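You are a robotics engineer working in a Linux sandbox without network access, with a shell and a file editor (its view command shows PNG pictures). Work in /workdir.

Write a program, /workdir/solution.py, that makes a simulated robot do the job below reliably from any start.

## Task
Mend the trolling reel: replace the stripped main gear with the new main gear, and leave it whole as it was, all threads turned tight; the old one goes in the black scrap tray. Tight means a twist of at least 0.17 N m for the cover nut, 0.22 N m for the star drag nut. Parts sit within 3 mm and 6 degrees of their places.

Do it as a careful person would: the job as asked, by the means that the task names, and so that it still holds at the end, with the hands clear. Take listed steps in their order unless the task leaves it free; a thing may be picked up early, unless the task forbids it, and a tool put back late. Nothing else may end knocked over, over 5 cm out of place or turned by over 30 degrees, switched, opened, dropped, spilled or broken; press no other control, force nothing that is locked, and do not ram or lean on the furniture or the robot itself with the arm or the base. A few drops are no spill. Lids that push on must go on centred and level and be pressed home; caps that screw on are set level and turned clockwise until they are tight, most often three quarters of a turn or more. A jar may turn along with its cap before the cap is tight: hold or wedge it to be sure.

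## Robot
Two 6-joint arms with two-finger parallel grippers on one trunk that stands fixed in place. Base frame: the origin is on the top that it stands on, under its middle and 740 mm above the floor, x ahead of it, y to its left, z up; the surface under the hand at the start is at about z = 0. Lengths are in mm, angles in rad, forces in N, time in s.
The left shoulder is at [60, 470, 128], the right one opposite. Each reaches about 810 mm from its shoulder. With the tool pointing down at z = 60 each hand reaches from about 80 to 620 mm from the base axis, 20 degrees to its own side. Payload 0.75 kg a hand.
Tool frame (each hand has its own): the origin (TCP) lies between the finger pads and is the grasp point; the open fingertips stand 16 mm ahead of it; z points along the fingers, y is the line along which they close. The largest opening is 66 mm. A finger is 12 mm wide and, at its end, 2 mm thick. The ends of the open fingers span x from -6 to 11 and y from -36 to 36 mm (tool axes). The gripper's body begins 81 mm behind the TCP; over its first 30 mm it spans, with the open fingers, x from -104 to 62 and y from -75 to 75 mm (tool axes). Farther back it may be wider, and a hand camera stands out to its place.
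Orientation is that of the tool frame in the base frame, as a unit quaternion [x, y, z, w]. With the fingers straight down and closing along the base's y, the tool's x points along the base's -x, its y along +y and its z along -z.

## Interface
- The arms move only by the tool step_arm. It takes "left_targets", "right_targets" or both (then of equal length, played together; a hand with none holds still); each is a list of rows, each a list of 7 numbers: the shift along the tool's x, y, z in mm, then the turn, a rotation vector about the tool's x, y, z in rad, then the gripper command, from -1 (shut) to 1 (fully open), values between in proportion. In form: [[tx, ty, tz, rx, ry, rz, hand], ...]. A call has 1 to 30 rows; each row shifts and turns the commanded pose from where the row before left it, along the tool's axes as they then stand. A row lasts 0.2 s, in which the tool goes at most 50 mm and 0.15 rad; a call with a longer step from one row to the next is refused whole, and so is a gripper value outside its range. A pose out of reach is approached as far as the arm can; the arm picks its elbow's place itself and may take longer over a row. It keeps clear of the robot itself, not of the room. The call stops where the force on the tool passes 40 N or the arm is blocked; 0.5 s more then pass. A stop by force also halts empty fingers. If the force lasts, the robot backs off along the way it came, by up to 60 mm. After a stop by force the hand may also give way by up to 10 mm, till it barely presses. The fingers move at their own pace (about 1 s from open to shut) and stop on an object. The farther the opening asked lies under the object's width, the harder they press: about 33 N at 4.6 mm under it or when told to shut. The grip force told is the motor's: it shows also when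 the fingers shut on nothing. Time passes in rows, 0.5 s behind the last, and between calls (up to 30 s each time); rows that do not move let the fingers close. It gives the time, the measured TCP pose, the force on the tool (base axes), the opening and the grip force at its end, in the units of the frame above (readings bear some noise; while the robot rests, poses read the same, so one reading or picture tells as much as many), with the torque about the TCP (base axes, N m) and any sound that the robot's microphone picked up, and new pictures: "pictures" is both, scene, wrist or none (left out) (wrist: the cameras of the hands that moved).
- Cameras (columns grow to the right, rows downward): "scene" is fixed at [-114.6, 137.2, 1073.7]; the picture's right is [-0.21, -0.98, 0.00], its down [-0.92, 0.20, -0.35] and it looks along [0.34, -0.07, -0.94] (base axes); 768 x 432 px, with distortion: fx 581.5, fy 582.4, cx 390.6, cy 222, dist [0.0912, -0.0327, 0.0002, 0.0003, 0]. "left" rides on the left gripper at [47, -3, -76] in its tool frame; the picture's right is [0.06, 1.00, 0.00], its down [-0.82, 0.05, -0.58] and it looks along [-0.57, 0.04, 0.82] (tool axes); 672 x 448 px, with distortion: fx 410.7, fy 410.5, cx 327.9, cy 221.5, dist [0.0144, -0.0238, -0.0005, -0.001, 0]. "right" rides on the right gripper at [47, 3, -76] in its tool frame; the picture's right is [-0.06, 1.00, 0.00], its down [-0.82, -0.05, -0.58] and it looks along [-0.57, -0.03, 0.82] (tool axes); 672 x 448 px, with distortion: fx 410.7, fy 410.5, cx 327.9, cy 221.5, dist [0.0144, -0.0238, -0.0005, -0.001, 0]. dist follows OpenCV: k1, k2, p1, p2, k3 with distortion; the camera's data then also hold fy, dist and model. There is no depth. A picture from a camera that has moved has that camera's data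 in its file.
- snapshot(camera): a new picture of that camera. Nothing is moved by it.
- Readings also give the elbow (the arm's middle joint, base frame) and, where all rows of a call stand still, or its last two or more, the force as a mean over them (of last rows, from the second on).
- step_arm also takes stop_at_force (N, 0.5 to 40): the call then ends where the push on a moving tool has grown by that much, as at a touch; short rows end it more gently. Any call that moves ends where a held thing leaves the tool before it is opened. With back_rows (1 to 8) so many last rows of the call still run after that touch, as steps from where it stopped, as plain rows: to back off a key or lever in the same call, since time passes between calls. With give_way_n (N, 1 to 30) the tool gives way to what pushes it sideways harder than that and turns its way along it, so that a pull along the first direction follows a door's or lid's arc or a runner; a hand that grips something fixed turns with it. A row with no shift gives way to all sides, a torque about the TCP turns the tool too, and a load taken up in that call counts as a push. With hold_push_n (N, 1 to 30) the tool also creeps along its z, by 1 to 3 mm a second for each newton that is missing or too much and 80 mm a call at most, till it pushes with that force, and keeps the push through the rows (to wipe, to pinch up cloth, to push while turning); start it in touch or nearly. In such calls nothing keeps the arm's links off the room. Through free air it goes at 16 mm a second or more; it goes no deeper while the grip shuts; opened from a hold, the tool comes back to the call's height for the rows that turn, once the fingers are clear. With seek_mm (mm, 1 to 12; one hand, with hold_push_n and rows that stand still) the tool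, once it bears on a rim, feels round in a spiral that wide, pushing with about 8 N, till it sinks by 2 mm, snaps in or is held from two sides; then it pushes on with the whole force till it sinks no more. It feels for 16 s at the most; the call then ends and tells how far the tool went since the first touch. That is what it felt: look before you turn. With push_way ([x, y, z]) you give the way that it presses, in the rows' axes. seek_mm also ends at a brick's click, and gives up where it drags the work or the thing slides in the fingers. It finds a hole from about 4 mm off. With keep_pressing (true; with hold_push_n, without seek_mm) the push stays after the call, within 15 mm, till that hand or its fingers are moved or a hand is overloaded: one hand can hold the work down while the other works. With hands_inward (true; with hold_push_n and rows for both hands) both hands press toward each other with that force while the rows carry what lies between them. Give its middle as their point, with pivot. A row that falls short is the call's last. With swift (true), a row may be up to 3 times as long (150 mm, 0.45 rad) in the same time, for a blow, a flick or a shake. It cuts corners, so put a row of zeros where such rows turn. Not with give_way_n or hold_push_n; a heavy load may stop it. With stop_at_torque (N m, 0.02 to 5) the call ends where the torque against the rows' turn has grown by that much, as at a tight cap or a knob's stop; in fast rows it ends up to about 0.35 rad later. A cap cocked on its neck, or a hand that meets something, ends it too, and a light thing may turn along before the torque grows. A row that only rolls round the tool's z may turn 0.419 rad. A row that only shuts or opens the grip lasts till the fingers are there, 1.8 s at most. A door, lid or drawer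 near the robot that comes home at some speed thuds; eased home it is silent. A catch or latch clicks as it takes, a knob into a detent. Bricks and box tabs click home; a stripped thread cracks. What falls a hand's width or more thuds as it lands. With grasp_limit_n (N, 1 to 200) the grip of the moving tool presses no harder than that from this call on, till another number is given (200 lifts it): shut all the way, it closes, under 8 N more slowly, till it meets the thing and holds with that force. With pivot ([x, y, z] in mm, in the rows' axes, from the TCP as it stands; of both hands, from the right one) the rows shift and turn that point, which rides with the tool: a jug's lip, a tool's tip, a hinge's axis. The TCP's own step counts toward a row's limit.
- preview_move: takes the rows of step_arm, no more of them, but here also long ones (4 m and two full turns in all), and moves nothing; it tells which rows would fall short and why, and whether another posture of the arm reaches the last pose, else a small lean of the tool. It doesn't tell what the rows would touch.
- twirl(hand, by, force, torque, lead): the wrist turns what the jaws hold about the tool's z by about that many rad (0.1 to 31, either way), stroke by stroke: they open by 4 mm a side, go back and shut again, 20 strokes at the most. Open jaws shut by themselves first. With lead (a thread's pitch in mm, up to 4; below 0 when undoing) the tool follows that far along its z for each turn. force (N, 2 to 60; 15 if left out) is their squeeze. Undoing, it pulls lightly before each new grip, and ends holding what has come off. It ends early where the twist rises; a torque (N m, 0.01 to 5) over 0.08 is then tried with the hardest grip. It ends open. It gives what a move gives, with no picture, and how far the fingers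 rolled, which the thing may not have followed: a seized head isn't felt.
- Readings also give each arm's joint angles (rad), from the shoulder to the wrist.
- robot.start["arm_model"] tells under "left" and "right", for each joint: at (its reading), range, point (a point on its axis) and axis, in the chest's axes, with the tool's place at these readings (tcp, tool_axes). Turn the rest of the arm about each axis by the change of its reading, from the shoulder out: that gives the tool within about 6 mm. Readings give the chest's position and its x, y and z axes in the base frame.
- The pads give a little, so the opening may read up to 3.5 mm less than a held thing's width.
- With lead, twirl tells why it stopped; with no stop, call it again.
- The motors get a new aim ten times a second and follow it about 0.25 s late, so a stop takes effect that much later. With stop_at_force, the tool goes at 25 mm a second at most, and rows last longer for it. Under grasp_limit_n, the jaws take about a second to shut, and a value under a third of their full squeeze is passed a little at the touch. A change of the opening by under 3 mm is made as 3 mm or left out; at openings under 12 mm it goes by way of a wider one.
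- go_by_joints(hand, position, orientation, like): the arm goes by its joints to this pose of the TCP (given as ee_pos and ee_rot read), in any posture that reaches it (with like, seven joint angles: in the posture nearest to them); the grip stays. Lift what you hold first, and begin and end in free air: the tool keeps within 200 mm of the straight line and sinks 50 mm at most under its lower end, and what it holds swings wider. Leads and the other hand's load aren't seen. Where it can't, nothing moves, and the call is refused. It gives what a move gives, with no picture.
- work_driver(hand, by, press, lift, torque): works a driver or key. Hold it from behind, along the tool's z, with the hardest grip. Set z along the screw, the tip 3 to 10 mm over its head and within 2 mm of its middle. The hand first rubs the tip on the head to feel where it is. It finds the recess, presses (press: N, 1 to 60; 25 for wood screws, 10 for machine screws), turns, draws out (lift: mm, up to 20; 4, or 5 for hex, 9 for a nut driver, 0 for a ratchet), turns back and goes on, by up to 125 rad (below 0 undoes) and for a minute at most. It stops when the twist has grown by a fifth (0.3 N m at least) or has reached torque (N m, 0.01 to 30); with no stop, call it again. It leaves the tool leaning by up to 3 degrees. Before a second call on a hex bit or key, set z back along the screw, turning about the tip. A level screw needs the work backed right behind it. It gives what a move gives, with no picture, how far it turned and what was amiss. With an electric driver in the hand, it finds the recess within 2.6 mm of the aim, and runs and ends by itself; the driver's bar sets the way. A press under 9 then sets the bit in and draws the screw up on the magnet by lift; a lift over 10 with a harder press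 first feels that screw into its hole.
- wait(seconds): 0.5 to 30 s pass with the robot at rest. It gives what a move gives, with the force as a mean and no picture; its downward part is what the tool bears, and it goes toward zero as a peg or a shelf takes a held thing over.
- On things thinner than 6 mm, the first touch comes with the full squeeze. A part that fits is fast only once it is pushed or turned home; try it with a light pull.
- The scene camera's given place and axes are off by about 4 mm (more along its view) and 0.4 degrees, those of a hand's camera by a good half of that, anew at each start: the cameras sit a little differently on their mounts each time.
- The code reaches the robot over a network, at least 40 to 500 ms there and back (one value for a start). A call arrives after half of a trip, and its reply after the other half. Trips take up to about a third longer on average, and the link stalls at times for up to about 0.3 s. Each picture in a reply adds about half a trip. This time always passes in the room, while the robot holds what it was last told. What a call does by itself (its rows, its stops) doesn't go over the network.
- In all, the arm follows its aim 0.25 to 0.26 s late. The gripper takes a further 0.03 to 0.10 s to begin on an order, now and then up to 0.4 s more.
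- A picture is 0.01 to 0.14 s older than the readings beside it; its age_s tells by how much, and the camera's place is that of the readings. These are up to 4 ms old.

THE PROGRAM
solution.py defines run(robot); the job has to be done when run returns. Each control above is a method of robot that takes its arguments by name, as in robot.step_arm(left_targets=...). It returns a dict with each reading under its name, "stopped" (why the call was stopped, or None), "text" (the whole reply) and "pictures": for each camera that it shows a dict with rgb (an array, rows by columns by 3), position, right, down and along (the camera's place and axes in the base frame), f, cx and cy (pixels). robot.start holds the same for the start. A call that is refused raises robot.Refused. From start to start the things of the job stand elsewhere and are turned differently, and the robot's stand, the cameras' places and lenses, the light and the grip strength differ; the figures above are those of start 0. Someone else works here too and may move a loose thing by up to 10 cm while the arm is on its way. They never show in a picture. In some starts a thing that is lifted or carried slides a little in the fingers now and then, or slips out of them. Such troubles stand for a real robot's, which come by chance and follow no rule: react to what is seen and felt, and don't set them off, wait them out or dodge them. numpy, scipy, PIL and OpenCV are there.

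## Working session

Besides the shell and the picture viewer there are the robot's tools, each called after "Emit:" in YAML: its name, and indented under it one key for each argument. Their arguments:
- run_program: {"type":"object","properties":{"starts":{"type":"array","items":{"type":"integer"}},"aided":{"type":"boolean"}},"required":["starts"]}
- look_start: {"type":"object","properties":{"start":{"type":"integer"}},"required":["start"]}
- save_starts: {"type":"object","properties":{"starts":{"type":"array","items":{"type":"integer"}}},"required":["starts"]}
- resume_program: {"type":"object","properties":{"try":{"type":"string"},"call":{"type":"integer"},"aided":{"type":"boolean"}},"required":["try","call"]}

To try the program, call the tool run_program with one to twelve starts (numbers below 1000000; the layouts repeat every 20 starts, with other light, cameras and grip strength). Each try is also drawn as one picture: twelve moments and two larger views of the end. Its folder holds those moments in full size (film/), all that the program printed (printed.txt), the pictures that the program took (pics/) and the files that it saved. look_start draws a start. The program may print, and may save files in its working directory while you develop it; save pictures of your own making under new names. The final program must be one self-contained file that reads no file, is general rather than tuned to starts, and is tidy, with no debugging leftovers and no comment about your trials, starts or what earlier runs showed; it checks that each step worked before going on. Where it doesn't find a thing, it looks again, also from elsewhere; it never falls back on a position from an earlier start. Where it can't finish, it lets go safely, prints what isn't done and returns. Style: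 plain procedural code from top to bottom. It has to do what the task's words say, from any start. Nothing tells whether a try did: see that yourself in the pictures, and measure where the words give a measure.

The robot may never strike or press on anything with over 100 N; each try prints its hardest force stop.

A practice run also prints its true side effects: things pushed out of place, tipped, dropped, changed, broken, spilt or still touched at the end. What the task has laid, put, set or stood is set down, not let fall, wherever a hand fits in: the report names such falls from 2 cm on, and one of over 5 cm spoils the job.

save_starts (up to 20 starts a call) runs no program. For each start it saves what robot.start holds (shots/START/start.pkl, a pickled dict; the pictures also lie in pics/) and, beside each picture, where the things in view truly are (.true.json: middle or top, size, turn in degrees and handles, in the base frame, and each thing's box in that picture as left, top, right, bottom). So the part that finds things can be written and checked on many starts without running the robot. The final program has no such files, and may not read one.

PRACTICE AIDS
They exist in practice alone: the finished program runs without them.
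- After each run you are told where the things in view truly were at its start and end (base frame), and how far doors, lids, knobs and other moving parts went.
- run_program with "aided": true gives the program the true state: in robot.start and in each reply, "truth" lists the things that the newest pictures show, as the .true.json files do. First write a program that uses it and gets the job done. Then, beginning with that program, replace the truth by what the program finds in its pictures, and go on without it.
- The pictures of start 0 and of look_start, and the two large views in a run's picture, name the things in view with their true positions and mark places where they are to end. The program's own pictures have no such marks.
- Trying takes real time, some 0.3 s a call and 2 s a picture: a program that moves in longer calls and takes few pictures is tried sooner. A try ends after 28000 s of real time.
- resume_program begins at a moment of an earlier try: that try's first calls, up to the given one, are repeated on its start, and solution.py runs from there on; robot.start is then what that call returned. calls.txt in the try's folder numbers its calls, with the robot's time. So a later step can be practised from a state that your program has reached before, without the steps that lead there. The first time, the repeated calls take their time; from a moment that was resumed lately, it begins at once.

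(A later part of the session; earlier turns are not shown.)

```bash
cd /workdir/dev; cat geo.py kin.py hand.py parts.py ctl.py
```

```text
"""Mends a trolling reel: takes it apart down to the main gear, puts the stripped gear in the scrap tray, fits the new
gear and builds the reel up again.

Things are found by fitting the edges of simple models to the pictures. The reel itself serves to learn how far each
arm's readings are off. The right hand does the work; the left one hands over what lies on its side. Each step is
checked by sight or by feel, and is begun afresh after a mishap.

Lengths are in mm and angles in rad. Poses are 4 x 4 matrices, in the base frame unless said otherwise.
"""
from itertools import product
from operator import itemgetter

import cv2
import numpy as np
from numpy.linalg import inv, norm
from scipy.spatial import ConvexHull
from scipy.spatial.transform import Rotation

TURN = 2 * np.pi
first = itemgetter(0)


# ---------------------------------------------------------------- poses

def frame(p=(0, 0, 0), yaw=0.0):
    T = np.eye(4)
    T[:2, :2] = [[np.cos(yaw), -np.sin(yaw)], [np.sin(yaw), np.cos(yaw)]]
    T[:3, 3] = p
    return T


def pose(p, axes):
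    """The pose at p whose x, y and z axes are closest to the three given ones."""
    T = frame(p)
    T[:3, :3] = Rotation.from_matrix(np.transpose(axes)).as_matrix()
    return T


def twist(v):
    """The pose with the shift v[:3] and the rotation vector v[3:]."""
    T = frame(v[:3])
    T[:3, :3] = Rotation.from_rotvec(v[3:]).as_matrix()
    return T


def untwist(T):
    return np.r_[T[:3, 3], Rotation.from_matrix(T[:3, :3]).as_rotvec()]


def gap(A, B):
    """Shift and turn, in the base frame, that take pose A to pose B."""
    return np.r_[B[:3, 3] - A[:3, 3], Rotation.from_matrix(B[:3, :3] @ A[:3, :3].T).as_rotvec()]


def apply(T, p):
    return np.asarray(p, float) @ T[:3, :3].T + T[:3, 3]


def yaw_of(T):
    return np.arctan2(T[1, 0], T[0, 0])


def raised(T, z):
    return frame((0, 0, z)) @ T


def backed(T, z):
    return T @ frame((0, 0, -z))


def levelled(T):
    return frame(T[:3, 3], yaw_of(T))


def wrap(angle, period=TURN):
    return (angle + period / 2) % period - period / 2


# ---------------------------------------------------------------- shapes
# A shape is a list of convex solids. A solid has corners, bounding planes and edges. Each row of its edges holds a
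# point, the step to the next one, the normals of the two faces that meet there, and whether they meet sharply.
# One without planes is a mere drawing: it is seen, but hides nothing and touches nothing.

def ring(r, z, x=0.0, y=0.0, n=48):
    a = np.arange(n) * TURN / n
    return np.c_[x + r * np.cos(a), y + r * np.sin(a), np.full(n, float(z))]


def solid(points, spacing=1.5, seen=True):
    """The convex hull of points. seen: whether its edges are to be looked for in pictures."""
    points = np.asarray(points, float)
    hull = ConvexHull(points)
    normals, rows = hull.equations[:, :3], []
    for f, corners in enumerate(hull.simplices):
        for k, g in enumerate(hull.neighbors[f]):
            bend = normals[f] @ normals[g]
            if seen and g > f and bend < 0.99999:
                a, b = points[np.delete(corners, k)]
                n = max(1, round(norm(b - a) / spacing))
                for s in (np.arange(n) + 0.5) / n:
                    rows.append(np.r_[a + s * (b - a), (b - a) / n, normals[f], normals[g], bend < 0.8])
    middle = (points.max(0) + points.min(0)) / 2
    return dict(points=points[hull.vertices], planes=np.unique(hull.equations.round(6), axis=0),
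                edges=np.reshape(rows, (-1, 13)), middle=middle, radius=norm(points - middle, axis=1).max())


def lathe(profile, x=0.0, y=0.0, **options):
    return solid(np.vstack([ring(r, z, x, y) for r, z in profile]), **options)


def prism(outline, z0, z1, **options):
    return solid([(x, y, z) for x, y in outline for z in (z0, z1)], **options)


def box(x0, x1, y0, y1, z0, z1, **options):
    return prism([(x0, y0), (x1, y0), (x1, y1), (x0, y1)], z0, z1, **options)


def bore(r, z, x=0.0, up=1):
    """The rim of a hole, drawn on a face that looks up or down."""
    p = ring(r, z, x, n=32)
    step = (np.roll(p, -1, 0) - np.roll(p, 1, 0)) / 2
    return dict(points=p, planes=None, edges=np.c_[p, step, np.tile([0, 0, up, 0, 0, up, 1], (32, 1))])


def placed(solids, T):
    """The same solids, moved by T."""
    moved, R = [], T[:3, :3].T
    for s in solids:
        e = s['edges']
        edges = np.c_[apply(T, e[:, :3]), e[:, 3:6] @ R, e[:, 6:9] @ R, e[:, 9:12] @ R, e[:, 12]]
        s = dict(s, points=apply(T, s['points']), edges=edges)
        if s['planes'] is not None:
            normals = s['planes'][:, :3] @ R
            s.update(planes=np.c_[normals, s['planes'][:, 3] - normals @ T[:3, 3]], middle=apply(T, s['middle']))
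        moved.append(s)
    return moved


def bounds(solids, T):
    """The lowest and the highest corner of the box round solids at T."""
    p = apply(T, np.vstack([s['points'] for s in solids]))
    return p.min(0), p.max(0)


def touch(a, b, T, margin):
    """Whether the solid a, at T in the frame of b, comes closer to b than margin. The cheap tests come first."""
    if norm(apply(T, a['middle']) - b['middle']) > a['radius'] + b['radius'] + margin:
        return False
    for c, d, P in ((a, b, T), (b, a, inv(T))):
        if (apply(P, c['points']) @ d['planes'][:, :3].T + d['planes'][:, 3]).min(0).max() > margin:
            return False
    differences = (apply(T, a['points'])[:, None] - b['points']).reshape(-1, 3)
    return ConvexHull(differences, qhull_options='QJ').equations[:, 3].max() <= margin


def collide(these, those, margin):
    """Whether any solids of two lists of (solids, pose) come closer than margin."""
    for (A, P), (B, Q) in product(these, those):
        T = inv(Q) @ P
        for a, b in product(A, B):
            if a['planes'] is not None and b['planes'] is not None and touch(a, b, T, margin):
                return True
    return False


def sunk(solids, T, body):
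    """How deep the corners of solids at T lie in another solid."""
    p = apply(T, np.vstack([s['points'] for s in solids]))
    return -(p @ body['planes'][:, :3].T + body['planes'][:, 3]).max(1).min()


# ---------------------------------------------------------------- matching shapes to pictures
# Here points and poses are in the camera's frame, and others is a list of (solids, pose) that may hide a shape.

def camera_pose(cam):
    return pose(cam['position'], (cam['right'], cam['down'], cam['along']))


def project(cam, p):
    z = np.maximum(p[:, 2], 1.0)
    x, y = p[:, 0] / z, p[:, 1] / z
    k1, k2, p1, p2, k3 = cam['dist']
    r2 = np.minimum(x * x + y * y, 1.3)
    s = 1 + r2 * (k1 + r2 * (k2 + r2 * k3))
    return np.c_[cam['f'] * (x * s + 2 * p1 * x * y + p2 * (r2 + 2 * x * x)) + cam['cx'],
                 cam['fy'] * (y * s + p1 * (r2 + 2 * y * y) + 2 * p2 * x * y) + cam['cy']]


def in_view(cam, p, margin=0):
    uv = project(cam, p)
    return (p[:, 2] > 20) & (uv > margin).all(1) & (uv < np.subtract(cam['rgb'].shape[1::-1], 1 + margin)).all(1)


def depth_along(others, rays, shrink=0.0):
    """The least multiple of each ray at which it meets one of the solids."""
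    best = np.full(len(rays), np.inf)
    for solids, T in others:
        eye, way = inv(T)[:3, 3], rays @ T[:3, :3]
        unit = way / norm(way, axis=1, keepdims=True)
        for s in solids:
            if s['planes'] is None:
                continue
            off = s['middle'] - eye
            near = np.flatnonzero(off @ off - np.maximum(unit @ off, 0) ** 2 < s['radius'] ** 2)
            inside = -(s['planes'][:, :3] @ eye + s['planes'][:, 3]) - shrink
            rate = way[near] @ s['planes'][:, :3].T
            t = inside / np.where(np.abs(rate) < 1e-9, 1e-9, rate)
            front = np.where(rate < -1e-9, t, 0).max(1, initial=0)
            back = np.where(rate >= -1e-9, t, np.inf).min(1, initial=np.inf)
            best[near] = np.minimum(best[near], np.where(front < back, front, np.inf))
    return best


def visible_edges(cam, solids, T, others=(), margin=3):
    """Points and steps, in their own frame, of the outlines and sharp edges of solids at T that the camera sees."""
    e = np.vstack([s['edges'] for s in solids])
    view = inv(T)[:3, 3] - e[:, :3]
    a, b = (view * e[:, 6:9]).sum(1) > 0, (view * e[:, 9:12]).sum(1) > 0
    e = e[(a != b) | (a & (e[:, 12] > 0))]
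    e = e[in_view(cam, apply(T, e[:, :3]), margin)]
    e = e[depth_along([(solids, T), *others], apply(T, e[:, :3]), 0.12) > 1]
    return e[:, :3], e[:, 3:6]


def image_normals(cam, p, step):
    """Where edge points lie in the picture, the edge's normals there, and the share that each has by its length."""
    uv = project(cam, p)
    t = project(cam, p + step) - uv
    length = norm(t, axis=1) + 1e-9
    return uv, t[:, ::-1] * (-1, 1) / length[:, None], np.minimum(length / 5, 1)


def log_image(cam):
    """The picture on a scale on which an edge is as strong in shadow as in light."""
    if 'log' not in cam:
        cam['log'] = cv2.GaussianBlur(np.log(cam['rgb'].astype(np.float32) + 25), (0, 0), 0.7)
    return cam['log']


def edge_peaks(cam, uv, normal, reach):
    """Offsets along each normal at which the picture has an edge that runs the same way, and their strengths."""
    s = np.arange(-reach - 2, reach + 3, dtype=np.float32)
    sideways = np.array([-1.5, 0, 1.5])[:, None, None] * (normal[:, ::-1] * (1, -1))[:, None, None]
    samples = (uv[:, None, None] + s[:, None] * normal[:, None, None] + sideways).astype(np.float32)
    values = cv2.remap(log_image(cam), samples.reshape(len(uv), -1, 2), None, cv2.INTER_LINEAR,
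                       borderMode=cv2.BORDER_REPLICATE).reshape(len(uv), 3, len(s), 3)
    profile = values.mean(1)
    slope = norm(profile[:, 2:] - profile[:, :-2], axis=2) / 2
    cross = norm(values[:, 2, 2:-2] - values[:, 0, 2:-2], axis=2) / 3
    a, b, c = slope[:, :-2], slope[:, 1:-1], slope[:, 2:]
    offset = s[2:-2] + np.clip(0.5 * (a - c) / np.minimum(a - 2 * b + c, -1e-6), -0.5, 0.5)
    strength = ((b >= a) & (b > c)) * b ** 4 / (b ** 4 + 0.035 ** 4) * (0.5 + 0.5 * np.minimum(b / 0.2, 1))
    return offset, strength / (1 + (cross / (0.45 * b + 1e-6)) ** 4)


def edge_misses(cam, p, step, sigma):
    """For edge points: their normals, the way in px to the picture's edge, the weight of that, and their shares."""
    uv, normal, share = image_normals(cam, p, step)
    offset, strength = edge_peaks(cam, uv, normal, int(2.5 * sigma) + 2)
    w = strength * np.exp(-0.5 * (offset / sigma) ** 2)
    total = w.sum(1) + 1e-9
    return normal, (w * offset).sum(1) / total, share * total / (total + 0.15), share


def fit_pose(cam, solids, T, sigmas, spread, others=()):
    """Fits solids that are at about T, with one step for each of sigmas (px). spread: how far T may be off, along and
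    about its own axes. Gives the pose, the share of the edges that were found, and the pose's information matrix."""
    prior = T
    H = stiffness = np.diag(1 / np.square(spread))
    for k, sigma in enumerate(sigmas):
        if k % 3 == 0:
            own, step = visible_edges(cam, solids, T, others)
            if len(own) < 5:
                return T, 0.0, H
        p = apply(T, own)
        normal, miss, w, share = edge_misses(cam, p, step @ T[:3, :3].T, sigma)
        n = normal * (cam['f'], cam['fy']) / p[:, 2:]
        by_shift = np.c_[n, -(n * p[:, :2]).sum(1) / p[:, 2]] @ T[:3, :3]
        J = np.c_[by_shift, np.cross(own, by_shift)]
        Jw = J.T * (w / max(1.5, sigma) ** 2)
        H = Jw @ J + stiffness
        T = T @ twist(np.linalg.solve(H, Jw @ miss - stiffness @ untwist(inv(prior) @ T)))
    return T, w.sum() / share.sum(), H


def edge_maps(cam, spread):
    """For 12 directions, how well each pixel lies on an edge with that normal, beyond the clutter round it."""
    if ('maps', spread) not in cam:
        gx, gy = (cv2.Sobel(log_image(cam), cv2.CV_32F, dx, 1 - dx) / 8 for dx in (1, 0))
        xx, xy, yy = (gx * gx).sum(2), (gx * gy).sum(2), (gy * gy).sum(2)
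        strength, angle = (xx + yy) / (xx + yy + 0.035 ** 2), np.arctan2(2 * xy, xx - yy)
        disk = cv2.getStructuringElement(cv2.MORPH_ELLIPSE, (2 * spread - 1, 2 * spread - 1))
        maps = []
        for k in range(12):
            m = cv2.dilate(np.float32(strength * np.maximum(np.cos(angle - k * TURN / 12), 0) ** 3), disk)
            clutter = cv2.GaussianBlur(m, (0, 0), 6 + 2 * spread)
            maps.append(np.pad(cv2.GaussianBlur(m, (0, 0), 0.5 * spread) - 0.6 * clutter, 1))
        cam['maps', spread] = np.array(maps)
    return cam['maps', spread]


def tint_map(cam, tint):
    """1 where the picture has a colour within tint, a half where glare hides the colour."""
    if tint not in cam:
        hsv = cv2.cvtColor(cv2.GaussianBlur(cam['rgb'].astype(np.float32) / 255, (0, 0), 0.8), cv2.COLOR_RGB2HSV)
        hsv[..., 0] = (hsv[..., 0] + 60) % 360 - 60
        cam[tint] = np.pad(np.maximum(cv2.inRange(hsv, *tint) > 0, 0.5 * (cam['rgb'][..., :2].min(2) > 240)), 1)
    return cam[tint]


def scan(cam, solids, T, shifts, spread, others=(), tint=None):
    """How well the edges, within spread px, and the colour of solids at T suit the picture after each of the shifts."""
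    def pixels(points):
        uv = project(cam, (shifts[:, None] + points).reshape(-1, 3)).reshape(len(shifts), -1, 2)
        uv = np.clip(uv + 1.5, 0, np.add(cam['rgb'].shape[1::-1], 1)).astype(int)
        return uv[..., 1], uv[..., 0]

    own, step = visible_edges(cam, solids, T, others, -200)
    if len(own) < 8:
        return np.zeros(len(shifts))
    pick = np.linspace(0, len(own) - 1, min(120, len(own))).astype(int)
    p = apply(T, own[pick])
    _, normal, share = image_normals(cam, p, step[pick] @ T[:3, :3].T)
    kind = np.round(np.arctan2(normal[:, 1], normal[:, 0]) * 12 / np.pi).astype(int) % 12
    share = share / (np.bincount(kind, share)[kind] + share.sum() / 12)  # one long straight edge must not decide
    score = edge_maps(cam, spread)[(kind, *pixels(p))] @ share / share.sum()
    if not tint:
        return score
    middles = apply(T, [s['middle'] for s in solids if s['planes'] is not None])
    nearest = middles[norm(p[::5, None] - middles, axis=2).argmin(1)]
    return score * tint_map(cam, tint)[pixels(0.65 * p[::5] + 0.35 * nearest)].mean(1)
from geo import *


# ---------------------------------------------------------------- the arms' kinematics

JOINTS = [0, 1, 3, 4, 5, 6]  # of the seven readings, those that are real joints


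def chain_of(start, side):
    """An arm's joints and its tool in the base frame, as they stand at the angles 'at'."""
    model, chest = start['arm_model'][side], pose(start['chest position'], start['chest axes'])
    at, limits, points, axes = (np.array(model[key])[JOINTS] for key in ('at', 'range', 'point', 'axis'))
    return dict(at=at, limits=limits, points=apply(chest, points), tool=chest @ pose(model['tcp'], model['tool_axes']),
                axes=axes / norm(axes, axis=1, keepdims=True) @ chest[:3, :3].T)
< truncated lines 347-509 >
...((x, 0, z), np.radians(spin)), width) for (x, z, width), spin in product(spots, spins)]


def along(spots):
    """Pinches at each (x, z, width) with the fingers closing along a part's z."""
    return [(down((x, 0, z), 0) @ twist([0, 0, 0, side * np.pi / 2, 0, 0]), width)
            for side, (x, z, width) in product((1, -1), spots)]


def new_part(seat, tips, width, opening, spot, turn=0.0, period=None, tight=None, pinches=(), faces=()):
    """seat: its place on the reel. tips: the fingertips' height over its underside when it is held from above.
    width, opening: of the fingers, on it and round it. spot: near where it is laid aside. turn: of the hand against it.
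    period: the turn after which it looks the same. tight: the twist that it needs and the twist to aim at.
    pinches: where it can be taken aslant. faces: where it can be taken if those fail."""
    return dict(seat=frame(seat), tips=tips, width=width, opening=opening, spot=np.array([*spot, 0.0]), turn=turn,
                period=period, tight=tight, pinches=pinches or across([(0, tips + 5.5, width)]), faces=faces)


WALL_PINCHES = [(frame(yaw=-side * FLAT) @ down((-18, side * 34.7, 9), spin), 3)
                for side, spin in product((1, -1), (0, np.pi))]
GEAR_PART = new_part((0, 0, 96), 10.5, 25.2, 42, (420, -480), pinches=across([(0, 15, 25.2), (0, 4, 54)]),
                     faces=along([(19, 4, 8), (-19, 4, 8)]))
PARTS = dict(
    cap=new_part((0, 0, 180), 3.5, 17.6, 34, (240, -550), faces=along([(0, 9, 17.5)])),
    crank=new_part((0, 0, 170), 2, 21, 38, (285, -625), period=np.pi, faces=along([(14, 5.2, 8.7), (-14, 5.2, 8.7)]),
                   pinches=across([(0, 5.2, 21), (46.5, 24, 19), (-46.5, 24, 19)], range(0, 360, 90))),
    star=new_part((0, 0, 158), 3, 37, 66, (270, -465), period=np.pi / 3, tight=(0.22, 0.40),
                  pinches=across([(0, 3.5, 55), (0, 8.5, 55)], range(30, 360, 60))),
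    sleeve=new_part((0, 0, 142), 3.5, 16.4, 34, (290, -550), faces=along([(0, 8, 15.5)])),
    nut=new_part((-40, 0, 130), 15.5, 22.6, 33, (340, -550), tight=(0.17, 0.30),
                 pinches=across([(0, 20.5, 22.6), (0, 6, 13.8)]), faces=along([(0, 12.5, 24.5)])),
    cover=new_part((0, 0, 92), 41, 41, 53, (445, -590), turn=-np.pi / 2, period=TURN, faces=WALL_PINCHES),
    drum=new_part((0, 0, 114), 2.5, 36.6, 54, (345, -465), faces=along([(0, 5, 9.5)])),
    old=GEAR_PART,
    new=GEAR_PART)
TURNING_SPOT = np.array([390.0, -500, 0])  # for a part that can't be set down upright at once


def shaft_top(name):
    return STUB_TOP if name == 'nut' else SHAFT_TOP


def reel_shape(job, without=None):
    """The reel with the parts that are on it now."""
    parts = [s for name, T in job['on'].items() if name != without for s in placed(SHAPES[name], T)]
    return SHAPES['reel'] + parts


def things(job, arm, without=None):
    """All that is known to stand on the table, as (solids, pose), the reel first."""
    lying = [(SHAPES[name], P) for name, P in job['lying'].items() if name != without]
    return [(reel_shape(job), arm['reel'])] + lying
from geo import *
from kin import *
from hand import *
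from parts import *


# ---------------------------------------------------------------- moving an arm

ERROR_WEIGHTS = np.array([2, 2, 1, 80, 80, 80])  # what the tool's shift and turn count for when it is brought in
JOINT_WEIGHTS = np.array([60, 200, 40, 60, 60, 30])  # and what it costs to move each joint for that
CLEAR = 245.0  # above this height the TCP may go anywhere


class Trouble(Exception):
    """A step did not work out."""


def note(arm, reply):
    """Takes over an arm's readings."""
    side = arm['side']
    arm['read'] = pose(reply[side + '_ee_pos'], Rotation.from_quat(reply[side + '_ee_rot']).as_matrix().T)
    arm['q'] = inverse(arm['chain'], arm['read'], np.array(reply[side + '_joint angles'])[JOINTS])
    arm['width'] = reply[side + '_grip_width']
    arm['force'], arm['torque'] = np.array(reply[side + '_wrist_force']), np.array(reply[side + '_wrist_torque'])
    arm['stopped'], arm['text'] = reply['stopped'], reply['text']
    arm['snapped'] |= 'heard: snap' in reply['text']


def new_arm(robot, side):
    """The state of one arm.
    read, q: the tool's pose and the joints' angles as read. aim: the commanded pose. goal: the angles wanted.
    errors: what the joints' readings and the tool's frame are off by. reel: where the reel stands for this arm.
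    doubt: the covariance of these two. droop, slack, trim: by how much the joints trail their command.
    way: how they last turned. grip: the commanded opening. opening: the one that frees the held part.
    held, hold, span: the part in the fingers, its pose in the tool's frame and its width.
    mount: the camera's pose in the tool's frame, found from the fingertips in its picture."""
    arm = dict(side=side, chain=chain_of(robot.start, side), errors=np.zeros(12), reel=None, calibrated=False,
               grip=OPEN, opening=OPEN, held=None, slipped=None, snapped=False,
               doubt=np.diag(np.r_[[0.025] * 6, .5, .5, 2, .004, .004, .004, 10, 10, 1, .1] ** 2),
               droop=np.array([0, -0.012, -0.002, 0, 0, 0]), trim=np.zeros(6), way=np.zeros(6),
               slack=np.array([0.0025, 0.01, 0.0045, 0.002, 0.002, 0.002]))
    note(arm, robot.start)
    arm['aim'], arm['goal'], arm['shoulder'] = arm['read'], arm['q'], arm['chain']['points'][1]
    cam = dict(robot.start['pictures'][side])
    given, tips = inv(camera_pose(cam)) @ arm['read'], [fingertip(s, arm['width']) for s in (1, -1)]
    tool = fit_pose(cam, tips, given, [16, 12, 10, 8, 6, 4, 3, 2, 1.5, 1, 1], [3, 3, 3, .003, .003, .003])[0]
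    dbg('mount', side, untwist(inv(given) @ tool))  #D
    arm['mount'], arm['given mount'] = inv(tool), inv(given)
    return arm


def true_pose(arm, q=None, errors=None):
    """Where the tool truly is when the motors read q."""
    errors = arm['errors'] if errors is None else errors
    return forward(arm['chain'], (arm['q'] if q is None else q) + errors[:6])[0] @ twist(errors[6:])


def wanted(arm):
    return true_pose(arm, arm['goal'])


def joints_for(arm, T, near):
    """The angles that the motors read when the tool truly is at T."""
    return inverse(arm['chain'], T @ inv(twist(arm['errors'][6:])), near + arm['errors'][:6]) - arm['errors'][:6]


def bearing(arm, p):
    return np.arctan2(p[1] - arm['shoulder'][1], p[0] - arm['shoulder'][0])


def radius(arm, p):
    return norm((p - arm['shoulder'])[..., :2], axis=-1)


def posture(arm, T):
    """Joint angles for T with the elbow up, or None where the arm can't take that pose with ease."""
    wrist = backed(T, 200)[:3, 3]
    if not 170 < radius(arm, wrist) < 640:
        return None
    way = bearing(arm, wrist)
    q = joints_for(arm, T, np.array([way, 0.1, 1.4, 0, 1.6, wrap(way - heading_of(T))]))
    q[5] = wrap(q[5])
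    low, high = arm['chain']['limits'].T
    easy = (q > low + 0.12).all() and (q < high - 0.12).all() and q[2] > 0.4 and q[4] > 0.35 and abs(q[3]) < 1.4
    return q if easy and np.abs(gap(true_pose(arm, q), T)).max() < 0.01 else None


def within_reach(arm, T, most=300):
    """T, drawn toward the shoulder or pushed away from it as far as needed, or None."""
    way = bearing(arm, T[:3, 3]) + np.pi * (radius(arm, T[:3, 3]) < 230)
    for back in range(0, most, 3):
        near = frame((-back * np.cos(way), -back * np.sin(way), 0)) @ T
        if posture(arm, near) is not None:
            return near
    return None


def line(A, B, pace):
    """Poses on the straight way from A to B, at most pace apart."""
    step = gap(A, B)
    n = int(max(norm(step[:3]) / pace, norm(step[3:]) / 0.12)) + 1
    poses = [twist(step * k / n) for k in range(1, n + 1)]
    for P in poses:
        P[:3, :3], P[:3, 3] = P[:3, :3] @ A[:3, :3], P[:3, 3] + A[:3, 3]
    return poses


def check_hold(arm):
    if arm['held'] and (arm['width'] < arm['span'] - 4 or 'left the tool' in (arm['stopped'] or '')):
        arm['slipped'], arm['held'] = arm['held'], None
        raise Trouble('the %s has slipped from the fingers' % TITLES[arm['slipped']])


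def play(robot, arm, aims, **options):
    """Sends the commanded poses as rows. Tells whether all of them ran."""
    grip = np.clip(2 * arm['grip'] / OPEN - 1, -1, 1)
    rows = [[float(v) for v in (*untwist(inv(A) @ B), grip)] for A, B in zip([arm['aim']] + aims, aims)]
    for k in range(0, len(rows), 30):
        note(arm, robot.step_arm(**{arm['side'] + '_targets': rows[k:k + 30]}, **options))
        done = not arm['stopped'] and 'out of reach' not in arm['text']
        if done:
            arm['aim'] = aims[:k + 30][-1].copy()
        else:
            state('STOP', arm)  #D
            arm['aim'], arm['goal'], arm['way'] = arm['read'], arm['q'], np.zeros(6)
        check_hold(arm)
        if not done:
            return False
    return True


def command(arm, q):
    """The pose to command so that the joints come to rest at q."""
    return forward(arm['chain'], q + arm['droop'] + arm['trim'] + arm['way'] * arm['slack'])[0]


def anchor(robot, arm):
    """Takes the strain out of the arm and makes the commanded pose known again."""
    arm['way'], arm['goal'] = np.zeros(6), arm['q']
    T = command(arm, arm['q'])
    try:
        note(arm, robot.go_by_joints(hand=arm['side'], like=np.insert(arm['q'], 2, 0).tolist(),
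                                     position=T[:3, 3].tolist(),
                                     orientation=Rotation.from_matrix(T[:3, :3]).as_quat().tolist()))
        arm['aim'] = T
    except robot.Refused:  # too near the robot's own body; the command stays as it is
        pass


def follow(robot, arm, poses, **options):
    """Leads the tool through true poses, allowing for the joints' droop and slack. Tells whether it wasn't stopped."""
    aims, turning = [arm['aim']], arm['q']
    for T in poses:
        q = arm['goal'] = joints_for(arm, T, arm['goal'])
        arm['way'] = np.where(np.abs(q - turning) > 0.002, np.sign(q - turning), arm['way'])
        turning = turning + arm['way'] * np.maximum((q - turning) * arm['way'], 0)
        aim = command(arm, q)
        step = gap(aims[-1], aim)
        aims += [aim] if norm(step[:3]) < 49 and norm(step[3:]) < 0.149 else line(aims[-1], aim, 40)
    return play(robot, arm, aims[1:], **options)


def settle(robot, arm, T, within):
    """Trims the command until the tool is that close to T, or gets no closer."""
    for n in range(15):
        arm['trim'] = np.clip(arm['trim'] + 0.7 * (arm['goal'] - arm['q']) * np.abs(arm['way']), -0.045, 0.045)
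        error = gap(true_pose(arm), T)
        if norm(error * (1, 1, 0.5, 35, 35, 25)) < within * (1 + 0.05 * n) or n == 14:
            break
        J = forward(arm['chain'], arm['q'])[1] * ERROR_WEIGHTS[:, None]
        step = np.linalg.solve(J.T @ J + np.diag(JOINT_WEIGHTS ** 2), J.T @ (error * ERROR_WEIGHTS))
        arm['goal'], arm['way'] = arm['q'] + step, np.sign(step) * (np.abs(step) > 0.0008)
        if not play(robot, arm, line(arm['aim'], command(arm, arm['goal']), 40)):
            raise Trouble('the %s hand has met something' % arm['side'])
    arm['goal'], arm['way'] = arm['q'], np.zeros(6)
    dbg('settle', n, error * (1, 1, 1, 57, 57, 57))  #D


def try_move(robot, arm, T, pace):
    """Takes the tool to T, or as near as it reaches, in a straight line unless that leads over the arm's base.
    pace: the longest step of a row. Tells whether it wasn't stopped."""
    T = within_reach(arm, T)
    if T is None:
        raise Trouble('a place is out of reach')
    way, turn = gap(wanted(arm), T), posture(arm, T) - arm['goal']
    n = int(max(norm(way[:3]) / pace, norm(turn[[0, 3, 5]]) / 0.13, norm(way[3:]) / 0.13)) + 1
    poses = [true_pose(arm, arm['goal'] + turn * k / n) for k in range(n + 1)]
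    chord = np.linspace(wanted(arm)[:3, 3], T[:3, 3], n + 1)
    radii = radius(arm, chord)
    straight = radii.min() > min(200, radii[0] - 10, radii[-1] - 10)
    for P, p in zip(poses, chord):
        P[:3, 3] = p if straight else (*P[:2, 3], p[2])
    if norm(way[:3]) > 60:
        arm['trim'] = arm['trim'] * (1, 0, 0, 1, 0, 1)
    return follow(robot, arm, poses[1:-1] + line(poses[-2], T, min(pace, 12)))


def move(robot, arm, T, within=None, pace=35):
    if not try_move(robot, arm, T, pace):
        raise Trouble('the %s hand was stopped on its way' % arm['side'])
    if within:
        settle(robot, arm, within_reach(arm, T), within)


def rise(robot, arm, by, pace):
    try_move(robot, arm, raised(wanted(arm), by), pace)


def rise_to(robot, arm, z, pace=25):
    """Goes straight up until the TCP truly is at z or higher."""
    for _ in range(4):
        if true_pose(arm)[2, 3] > z - 2.5:
            return
        rise(robot, arm, z - min(wanted(arm)[2, 3], true_pose(arm)[2, 3]), pace)
    if true_pose(arm)[2, 3] < z - 6:
        raise Trouble('the %s hand is held down' % arm['side'])


def step_down(robot, arm, by):
    """Goes down by one step. Tells whether the tool has come to bear on something."""
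    z = arm['read'][2, 3]
    done = follow(robot, arm, line(wanted(arm), raised(wanted(arm), -by), 3))
    state('lower', arm)  #D
    return not done or arm['force'][2] > (8 if z - arm['read'][2, 3] < 0.8 * by else 12)


def feel_slack(robot, arm):
    """Nods the shoulder to measure how far it trails either way."""
    q, lags = arm['goal'], []
    for ends in ((0, -0.06), (-0.06, 0)):
        poses = [forward(arm['chain'], q + (0, angle, 0, 0, 0, 0))[0] for angle in np.linspace(*ends, 12)]
        play(robot, arm, line(arm['aim'], poses[0], 40) + poses[1:])
        lags.append(q[1] + ends[1] - arm['q'][1])
    arm['droop'][1], arm['slack'][1], arm['trim'][1] = np.mean(lags), max(0.45 * (lags[1] - lags[0]), 0), 0
    dbg('slack', np.multiply(lags, 1000))  #D


def set_grip(robot, arm, width):
    arm['grip'] = width
    play(robot, arm, [arm['aim']])


def roll(robot, arm, by):
    """Rolls the open hand quickly about the middle of its pads."""
    n = int(abs(by) / 0.4) + 1
    turns = [frame((PAD, 0, 0), by * k / n) @ frame((-PAD, 0, 0)) for k in range(1, n + 1)]
    start = wanted(arm)
    for D in turns[::3] + turns[-1:]:
        arm['goal'] = joints_for(arm, start @ D, arm['goal'])
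    arm['way'] = np.zeros(6)
    play(robot, arm, [arm['aim'] @ D for D in turns])


def on_thread(by):
    """How a nut moves when it is turned clockwise by that much."""
    return frame((0, 0, -PITCH * by / TURN), -by)


def screw(robot, arm, hold, by, rest=0, **options):
    """Turns the hand clockwise about the upright axis of a nut at hold, following the thread, and then stands still
    for rest rows. Tells whether it wasn't stopped."""
    start = wanted(arm)
    axis = frame(apply(start, hold[:3, 3]))
    angles = np.r_[np.linspace(0, by, int(abs(by) / 0.13) + 2)[1:], [by] * rest]
    return follow(robot, arm, [axis @ on_thread(angle) @ inv(axis) @ start for angle in angles], **options)
```

```bash
cd /workdir/dev; sed -n 14,39p kin.py; cat hand.py; sed -n 1,95p parts.py
```

```text
                axes=axes / norm(axes, axis=1, keepdims=True) @ chest[:3, :3].T)


def forward(chain, q):
    """The tool's pose at the joint angles q, and its Jacobian (shift of the TCP, turn) in the base frame."""
    T, points, axes = np.eye(4), [], []
    turns = Rotation.from_rotvec(chain['axes'] * (q - chain['at'])[:, None]).as_matrix()
    for point, axis, R in zip(chain['points'], chain['axes'], turns):
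        points.append(apply(T, point))
        axes.append(T[:3, :3] @ axis)
        step = np.eye(4)
        step[:3, :3], step[:3, 3] = R, point - R @ point
        T = T @ step
    T = T @ chain['tool']
    return T, np.c_[np.cross(axes, T[:3, 3] - np.array(points)), axes].T


def inverse(chain, T, q):
    """The joint angles near q that bring the tool to T."""
    for _ in range(40):
        now, J = forward(chain, q)
        step = np.linalg.lstsq(J, gap(now, T), rcond=None)[0]
        q = q + step * min(1, 0.4 / (np.abs(step).max() + 1e-12))
        if np.abs(step).max() < 1e-6:
            break
    return q
from geo import *


# ---------------------------------------------------------------- the hand and the robot's body

OPEN = 66.0
TIP, PAD = 17.7, 3.7  # the middle of the fingertips lies at x = PAD, z = TIP in the tool's frame
DOWN = np.diag([-1.0, 1, -1, 1])


def down(p, heading):
    """The tool at p with the fingers straight down and its camera looking toward heading."""
    return frame(p, heading) @ DOWN


def heading_of(T):
    return np.arctan2(-T[0, 1], T[1, 1])


def lean_of(T):
    return np.arccos(np.clip(-T[2, 2], -1, 1))


def fingertip(side, width):
    """The edges of a finger's end that the hand's camera sees. side: 1 or -1."""
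    end = [(x, y, 16.0) for x in (-0.3, 9.7) for y in (-0.1, 1.47)]
    waist = [(x, y, -12.35) for x, y in ((15.8, 2.75), (-10.65, 2.75), (15.2, 14.1), (-8.6, 14.1))]
    piece = solid([(x, side * (y + width / 2), z) for x, y, z in end + waist], 1.0)
    e = piece['edges']
    faint = (e[:, 0] > 8.4) & (e[:, 2] < 15) & (np.abs(e[:, 4]) < 0.2 * np.abs(e[:, 5]))
    return dict(piece, planes=None, edges=e[(e[:, 2] > -11) & ~faint])


def finger(side):
    """The room that a shut finger takes."""
    end = [(x, y, 16.6) for x in (-1.0, 10.4) for y in (-0.6, 2.2)]
    blade = end + [(x, y, -55) for x, y in ((31.4, 6), (-26.6, 6), (25.4, 34), (-22.6, 34))]
    root = [(x, y, z) for x, z in ((32.4, -52), (37.4, -59), (37.4, -72), (11.4, -72), (11.4, -52)) for y in (4, 27)]
    return [solid(np.multiply(points, (1, side, 1)), seen=False) for points in (blade, root)]


FINGERS = {side: finger(side) for side in (1, -1)}
HOUSING = [box(-108, 66, -79, 79, -245, -77, seen=False), box(30, 66, -25, 25, -81, -66, seen=False)]
MAST = [lathe([(50, 0), (50, 60)], seen=False), lathe([(28, 60), (28, 1000)], seen=False)]
BEHIND_MAST = [box(-400, 0, -30, 30, 0, 1000, seen=False)]
UNDER_SHOULDER = [lathe([(100, -128), (100, 72)], seen=False), box(-200, 0, -60, 60, -128, -50, seen=False)]


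def fingers_at(T, width):
    return [(FINGERS[side], T @ frame((0, side * width / 2, 0))) for side in (1, -1)]
from hand import *


# ---------------------------------------------------------------- the reel and its parts
# The reel's frame stands on the table under the main shaft; the small threaded stub is at x = -40.
# A part's own frame lies on its underside, on the shaft that goes through it.

TITLES = dict(reel='reel', leaflet='leaflet', tray='scrap tray', cap='crank cap', crank='crank', star='star drag nut',
              sleeve='spacer sleeve', nut='cover nut', cover='side cover', drum='drag drum', old='stripped gear',
              new='new gear')
PITCH, THREAD = 1.25, 8.0  # a thread's pitch and length
SHAFT_TOP, STUB_TOP = 192.0, 143.8
FLAT = 0.412  # the angle of the side cover's two flat sides


def egg(z, inset=0.0, n=64):
    """Points whose hull is the outline of the side cover."""
    return np.vstack([ring(52.2 - inset, z, -40, n=n), ring(36.2 - inset, z, n=n)])


def egg_slab(z0, z1, inset=0.0, **options):
    return solid(np.vstack([egg(z0, inset), egg(z1, inset)]), spacing=2, **options)


def cover_wall():
    """The side cover's wall, in convex pieces."""
    outer, inner = egg(0, 0, 24)[:, :2], egg(0, 3, 24)[:, :2]
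    return [prism([*outer[ends], *inner[ends]], 0, 38, seen=False) for ends in ConvexHull(outer).simplices]


def repeated(piece, n):
    """A solid n times round the z axis."""
    return [placed([piece], frame(yaw=k * TURN / n))[0] for k in range(n)]


GEAR = [lathe([(26.8, 0), (26.8, 8)], seen=False), lathe([(13, 8), (13, 18)]),
        bore(5.65, 18.05), bore(5.65, -0.05, up=-1)]
STAR_ARM = prism([(0, 5.6), (26.1, 3.3), (28, 0.1), (28, -0.1), (26.1, -3.3), (0, -5.6)], 1.8, 11.2)
KNOBS = [lathe([(8.6, 10), (10, 14.7), (10, 31.9), (7.1, 35.9)], x) for x in (46.5, -46.5)]
CRANK_BAR = solid(np.vstack([ring(r, z, x) for z in (0.9, 9.6) for r, x in ((11.2, 0), (7.1, 48.2), (7.1, -48.2))]))
TRAY_CORNERS = [ring(8, z, x, y, 12) for half, z in ((58, 0), (61, 30)) for x, y in product((half, -half), repeat=2)]
SHAPES = dict(
    reel=[box(-130, 70, -75, 75, 0, 21.1, spacing=3), box(-118, -99, -25.7, 25.7, 21.1, 71.1, spacing=3),
          egg_slab(84.5, 92), lathe([(51.4, 21.1), (51.4, 31.7)], -40),
          lathe([(42, 31.7), (42, 84.5)], -40, seen=False),
          lathe([(3, 170), (3, 190), (1.9, SHAFT_TOP)]), lathe([(3.95, 92), (3.95, 170)]),
          lathe([(2.9, 108), (2.9, 142.6), (2.1, STUB_TOP)], -40), lathe([(12, 92), (12, 108)], -40, seen=False)],
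    old=GEAR,
    new=GEAR,
    drum=[lathe([(19, 0), (19, 10)]), bore(5.7, 10.05), bore(5.7, -0.05, up=-1)],
    cover=[egg_slab(0, 38), lathe([(21, 38), (21, 50)]), bore(4.8, 50.05), bore(4.1, 38.05, -40),
           dict(egg_slab(-0.05, 1, 3), planes=None)],
    nut=[lathe([(7.6, 0), (7.6, 15)]), lathe([(12, 15), (12, 25)]), bore(3.2, 25.05), bore(3.2, -0.05, up=-1)],
    sleeve=[lathe([(9, 0), (9, 16)]), bore(4.85, 16.05), bore(4.85, -0.05, up=-1)],
    star=[*repeated(STAR_ARM, 6), lathe([(12, 0), (12, 12)]), bore(4.1, 12.05), bore(5.2, -0.05, up=-1)],
    crank=[*KNOBS, CRANK_BAR, bore(4.3, 9.65), bore(3.15, 0.85, up=-1)],
    cap=[lathe([(9.5, 0), (9.5, 14.4), (9.2, 16.5), (2, 18)])],
    leaflet=[solid([(x + 0.545 * z, y, z) for x in (0, 1) for y in (-210, 210) for z in (0, 265)], 6)],
    tray=[dict(solid(np.vstack(TRAY_CORNERS), 3), planes=None), box(-66, 66, -66, 66, 0, 4, seen=False),
          *repeated(box(66, 70, -67, 67, 0, 30, seen=False), 4)])

# For searches: the cap's groove and bore tell its ends apart, and from afar a gear's teeth blur into a rim.
GROOVED_CAP = [lathe([(9.4, 0), (9.4, 13.4)]), lathe([(9.3, 13.4), (9.1, 16.1), (2, 18)]), bore(3.4, -0.05, up=-1)]
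FAR_GEAR = [lathe([(27, 0), (27, 8)]), *GEAR[1:]]
NEAR_SHAPES = dict(SHAPES, cap=GROOVED_CAP)
FAR_SHAPES = dict(NEAR_SHAPES, old=FAR_GEAR, new=FAR_GEAR)
# For planning: a finger fits into the cover, and the leaflet's stand is given a berth.
HOLLOW_SHAPES = dict(SHAPES, cover=[*cover_wall(), egg_slab(35, 38, seen=False), SHAPES['cover'][1]])
LEAFLET_STAND = [solid([(x, y, z) for x, z in ((-15, 0), (130, 270), (195, 0)) for y in (-220, 220)], seen=False)]

# Colours, as the least and the most (hue, saturation, value).
RED, BLUE = ((-20, .42, .15), (12, 1, 1)), ((205, .6, .15), (235, 1, 1))
GOLD, BROWN = ((36, .45, .15), (58, 1, 1)), ((16, .33, .15), (36, .7, 1))
WHITE, SILVER = ((-60, 0, .6), (300, .25, 1)), ((-60, 0, .18), (300, .33, 1))
GREY, DARK = ((-60, 0, 0), (300, .3, 1)), ((-60, 0, 0), (300, .3, .6))
TINTS = dict(reel=None, leaflet=WHITE, tray=DARK, cap=RED, crank=GREY, star=GOLD, sleeve=BLUE, nut=SILVER, cover=DARK,
             drum=RED, old=BROWN, new=GOLD)
# The ways in which each thing can lie: its tilt, and the turn after which it then looks the same, both in degrees.
RESTS = dict(reel={0: 360}, leaflet={0: 60}, tray={0: 90}, cap={0: 0, 90: 360, 180: 0},
             crank={0: 180, 93: 360, 180: 180}, star={0: 60, 90: 180, 180: 60}, sleeve={0: 0, 90: 180},
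             nut={0: 0, 75: 360, 90: 360, 180: 0}, cover=dict.fromkeys((0, 28, -28, 90, -90, 170), 360),
             drum={0: 0, 90: 180}, old={0: 0, 90: 360, 180: 0}, new={0: 0, 90: 360, 180: 0})
ROLLS = {('cover', 90): -FLAT, ('cover', -90): FLAT, ('cover', 170): np.pi / 2}  # about its own z, before it is tilted


def across(spots, spins=range(0, 360, 15)):
    """Pinches (pose, width) across a part at each (x, z, width), with the hand turned by any of spins (degrees)."""
    return [(down((x, 0, z), np.radians(spin)), width) for (x, z, width), spin in product(spots, spins)]


def along(spots):
    """Pinches at each (x, z, width) with the fingers closing along a part's z."""
    return [(down((x, 0, z), 0) @ twist([0, 0, 0, side * np.pi / 2, 0, 0]), width)
            for side, (x, z, width) in product((1, -1), spots)]
```

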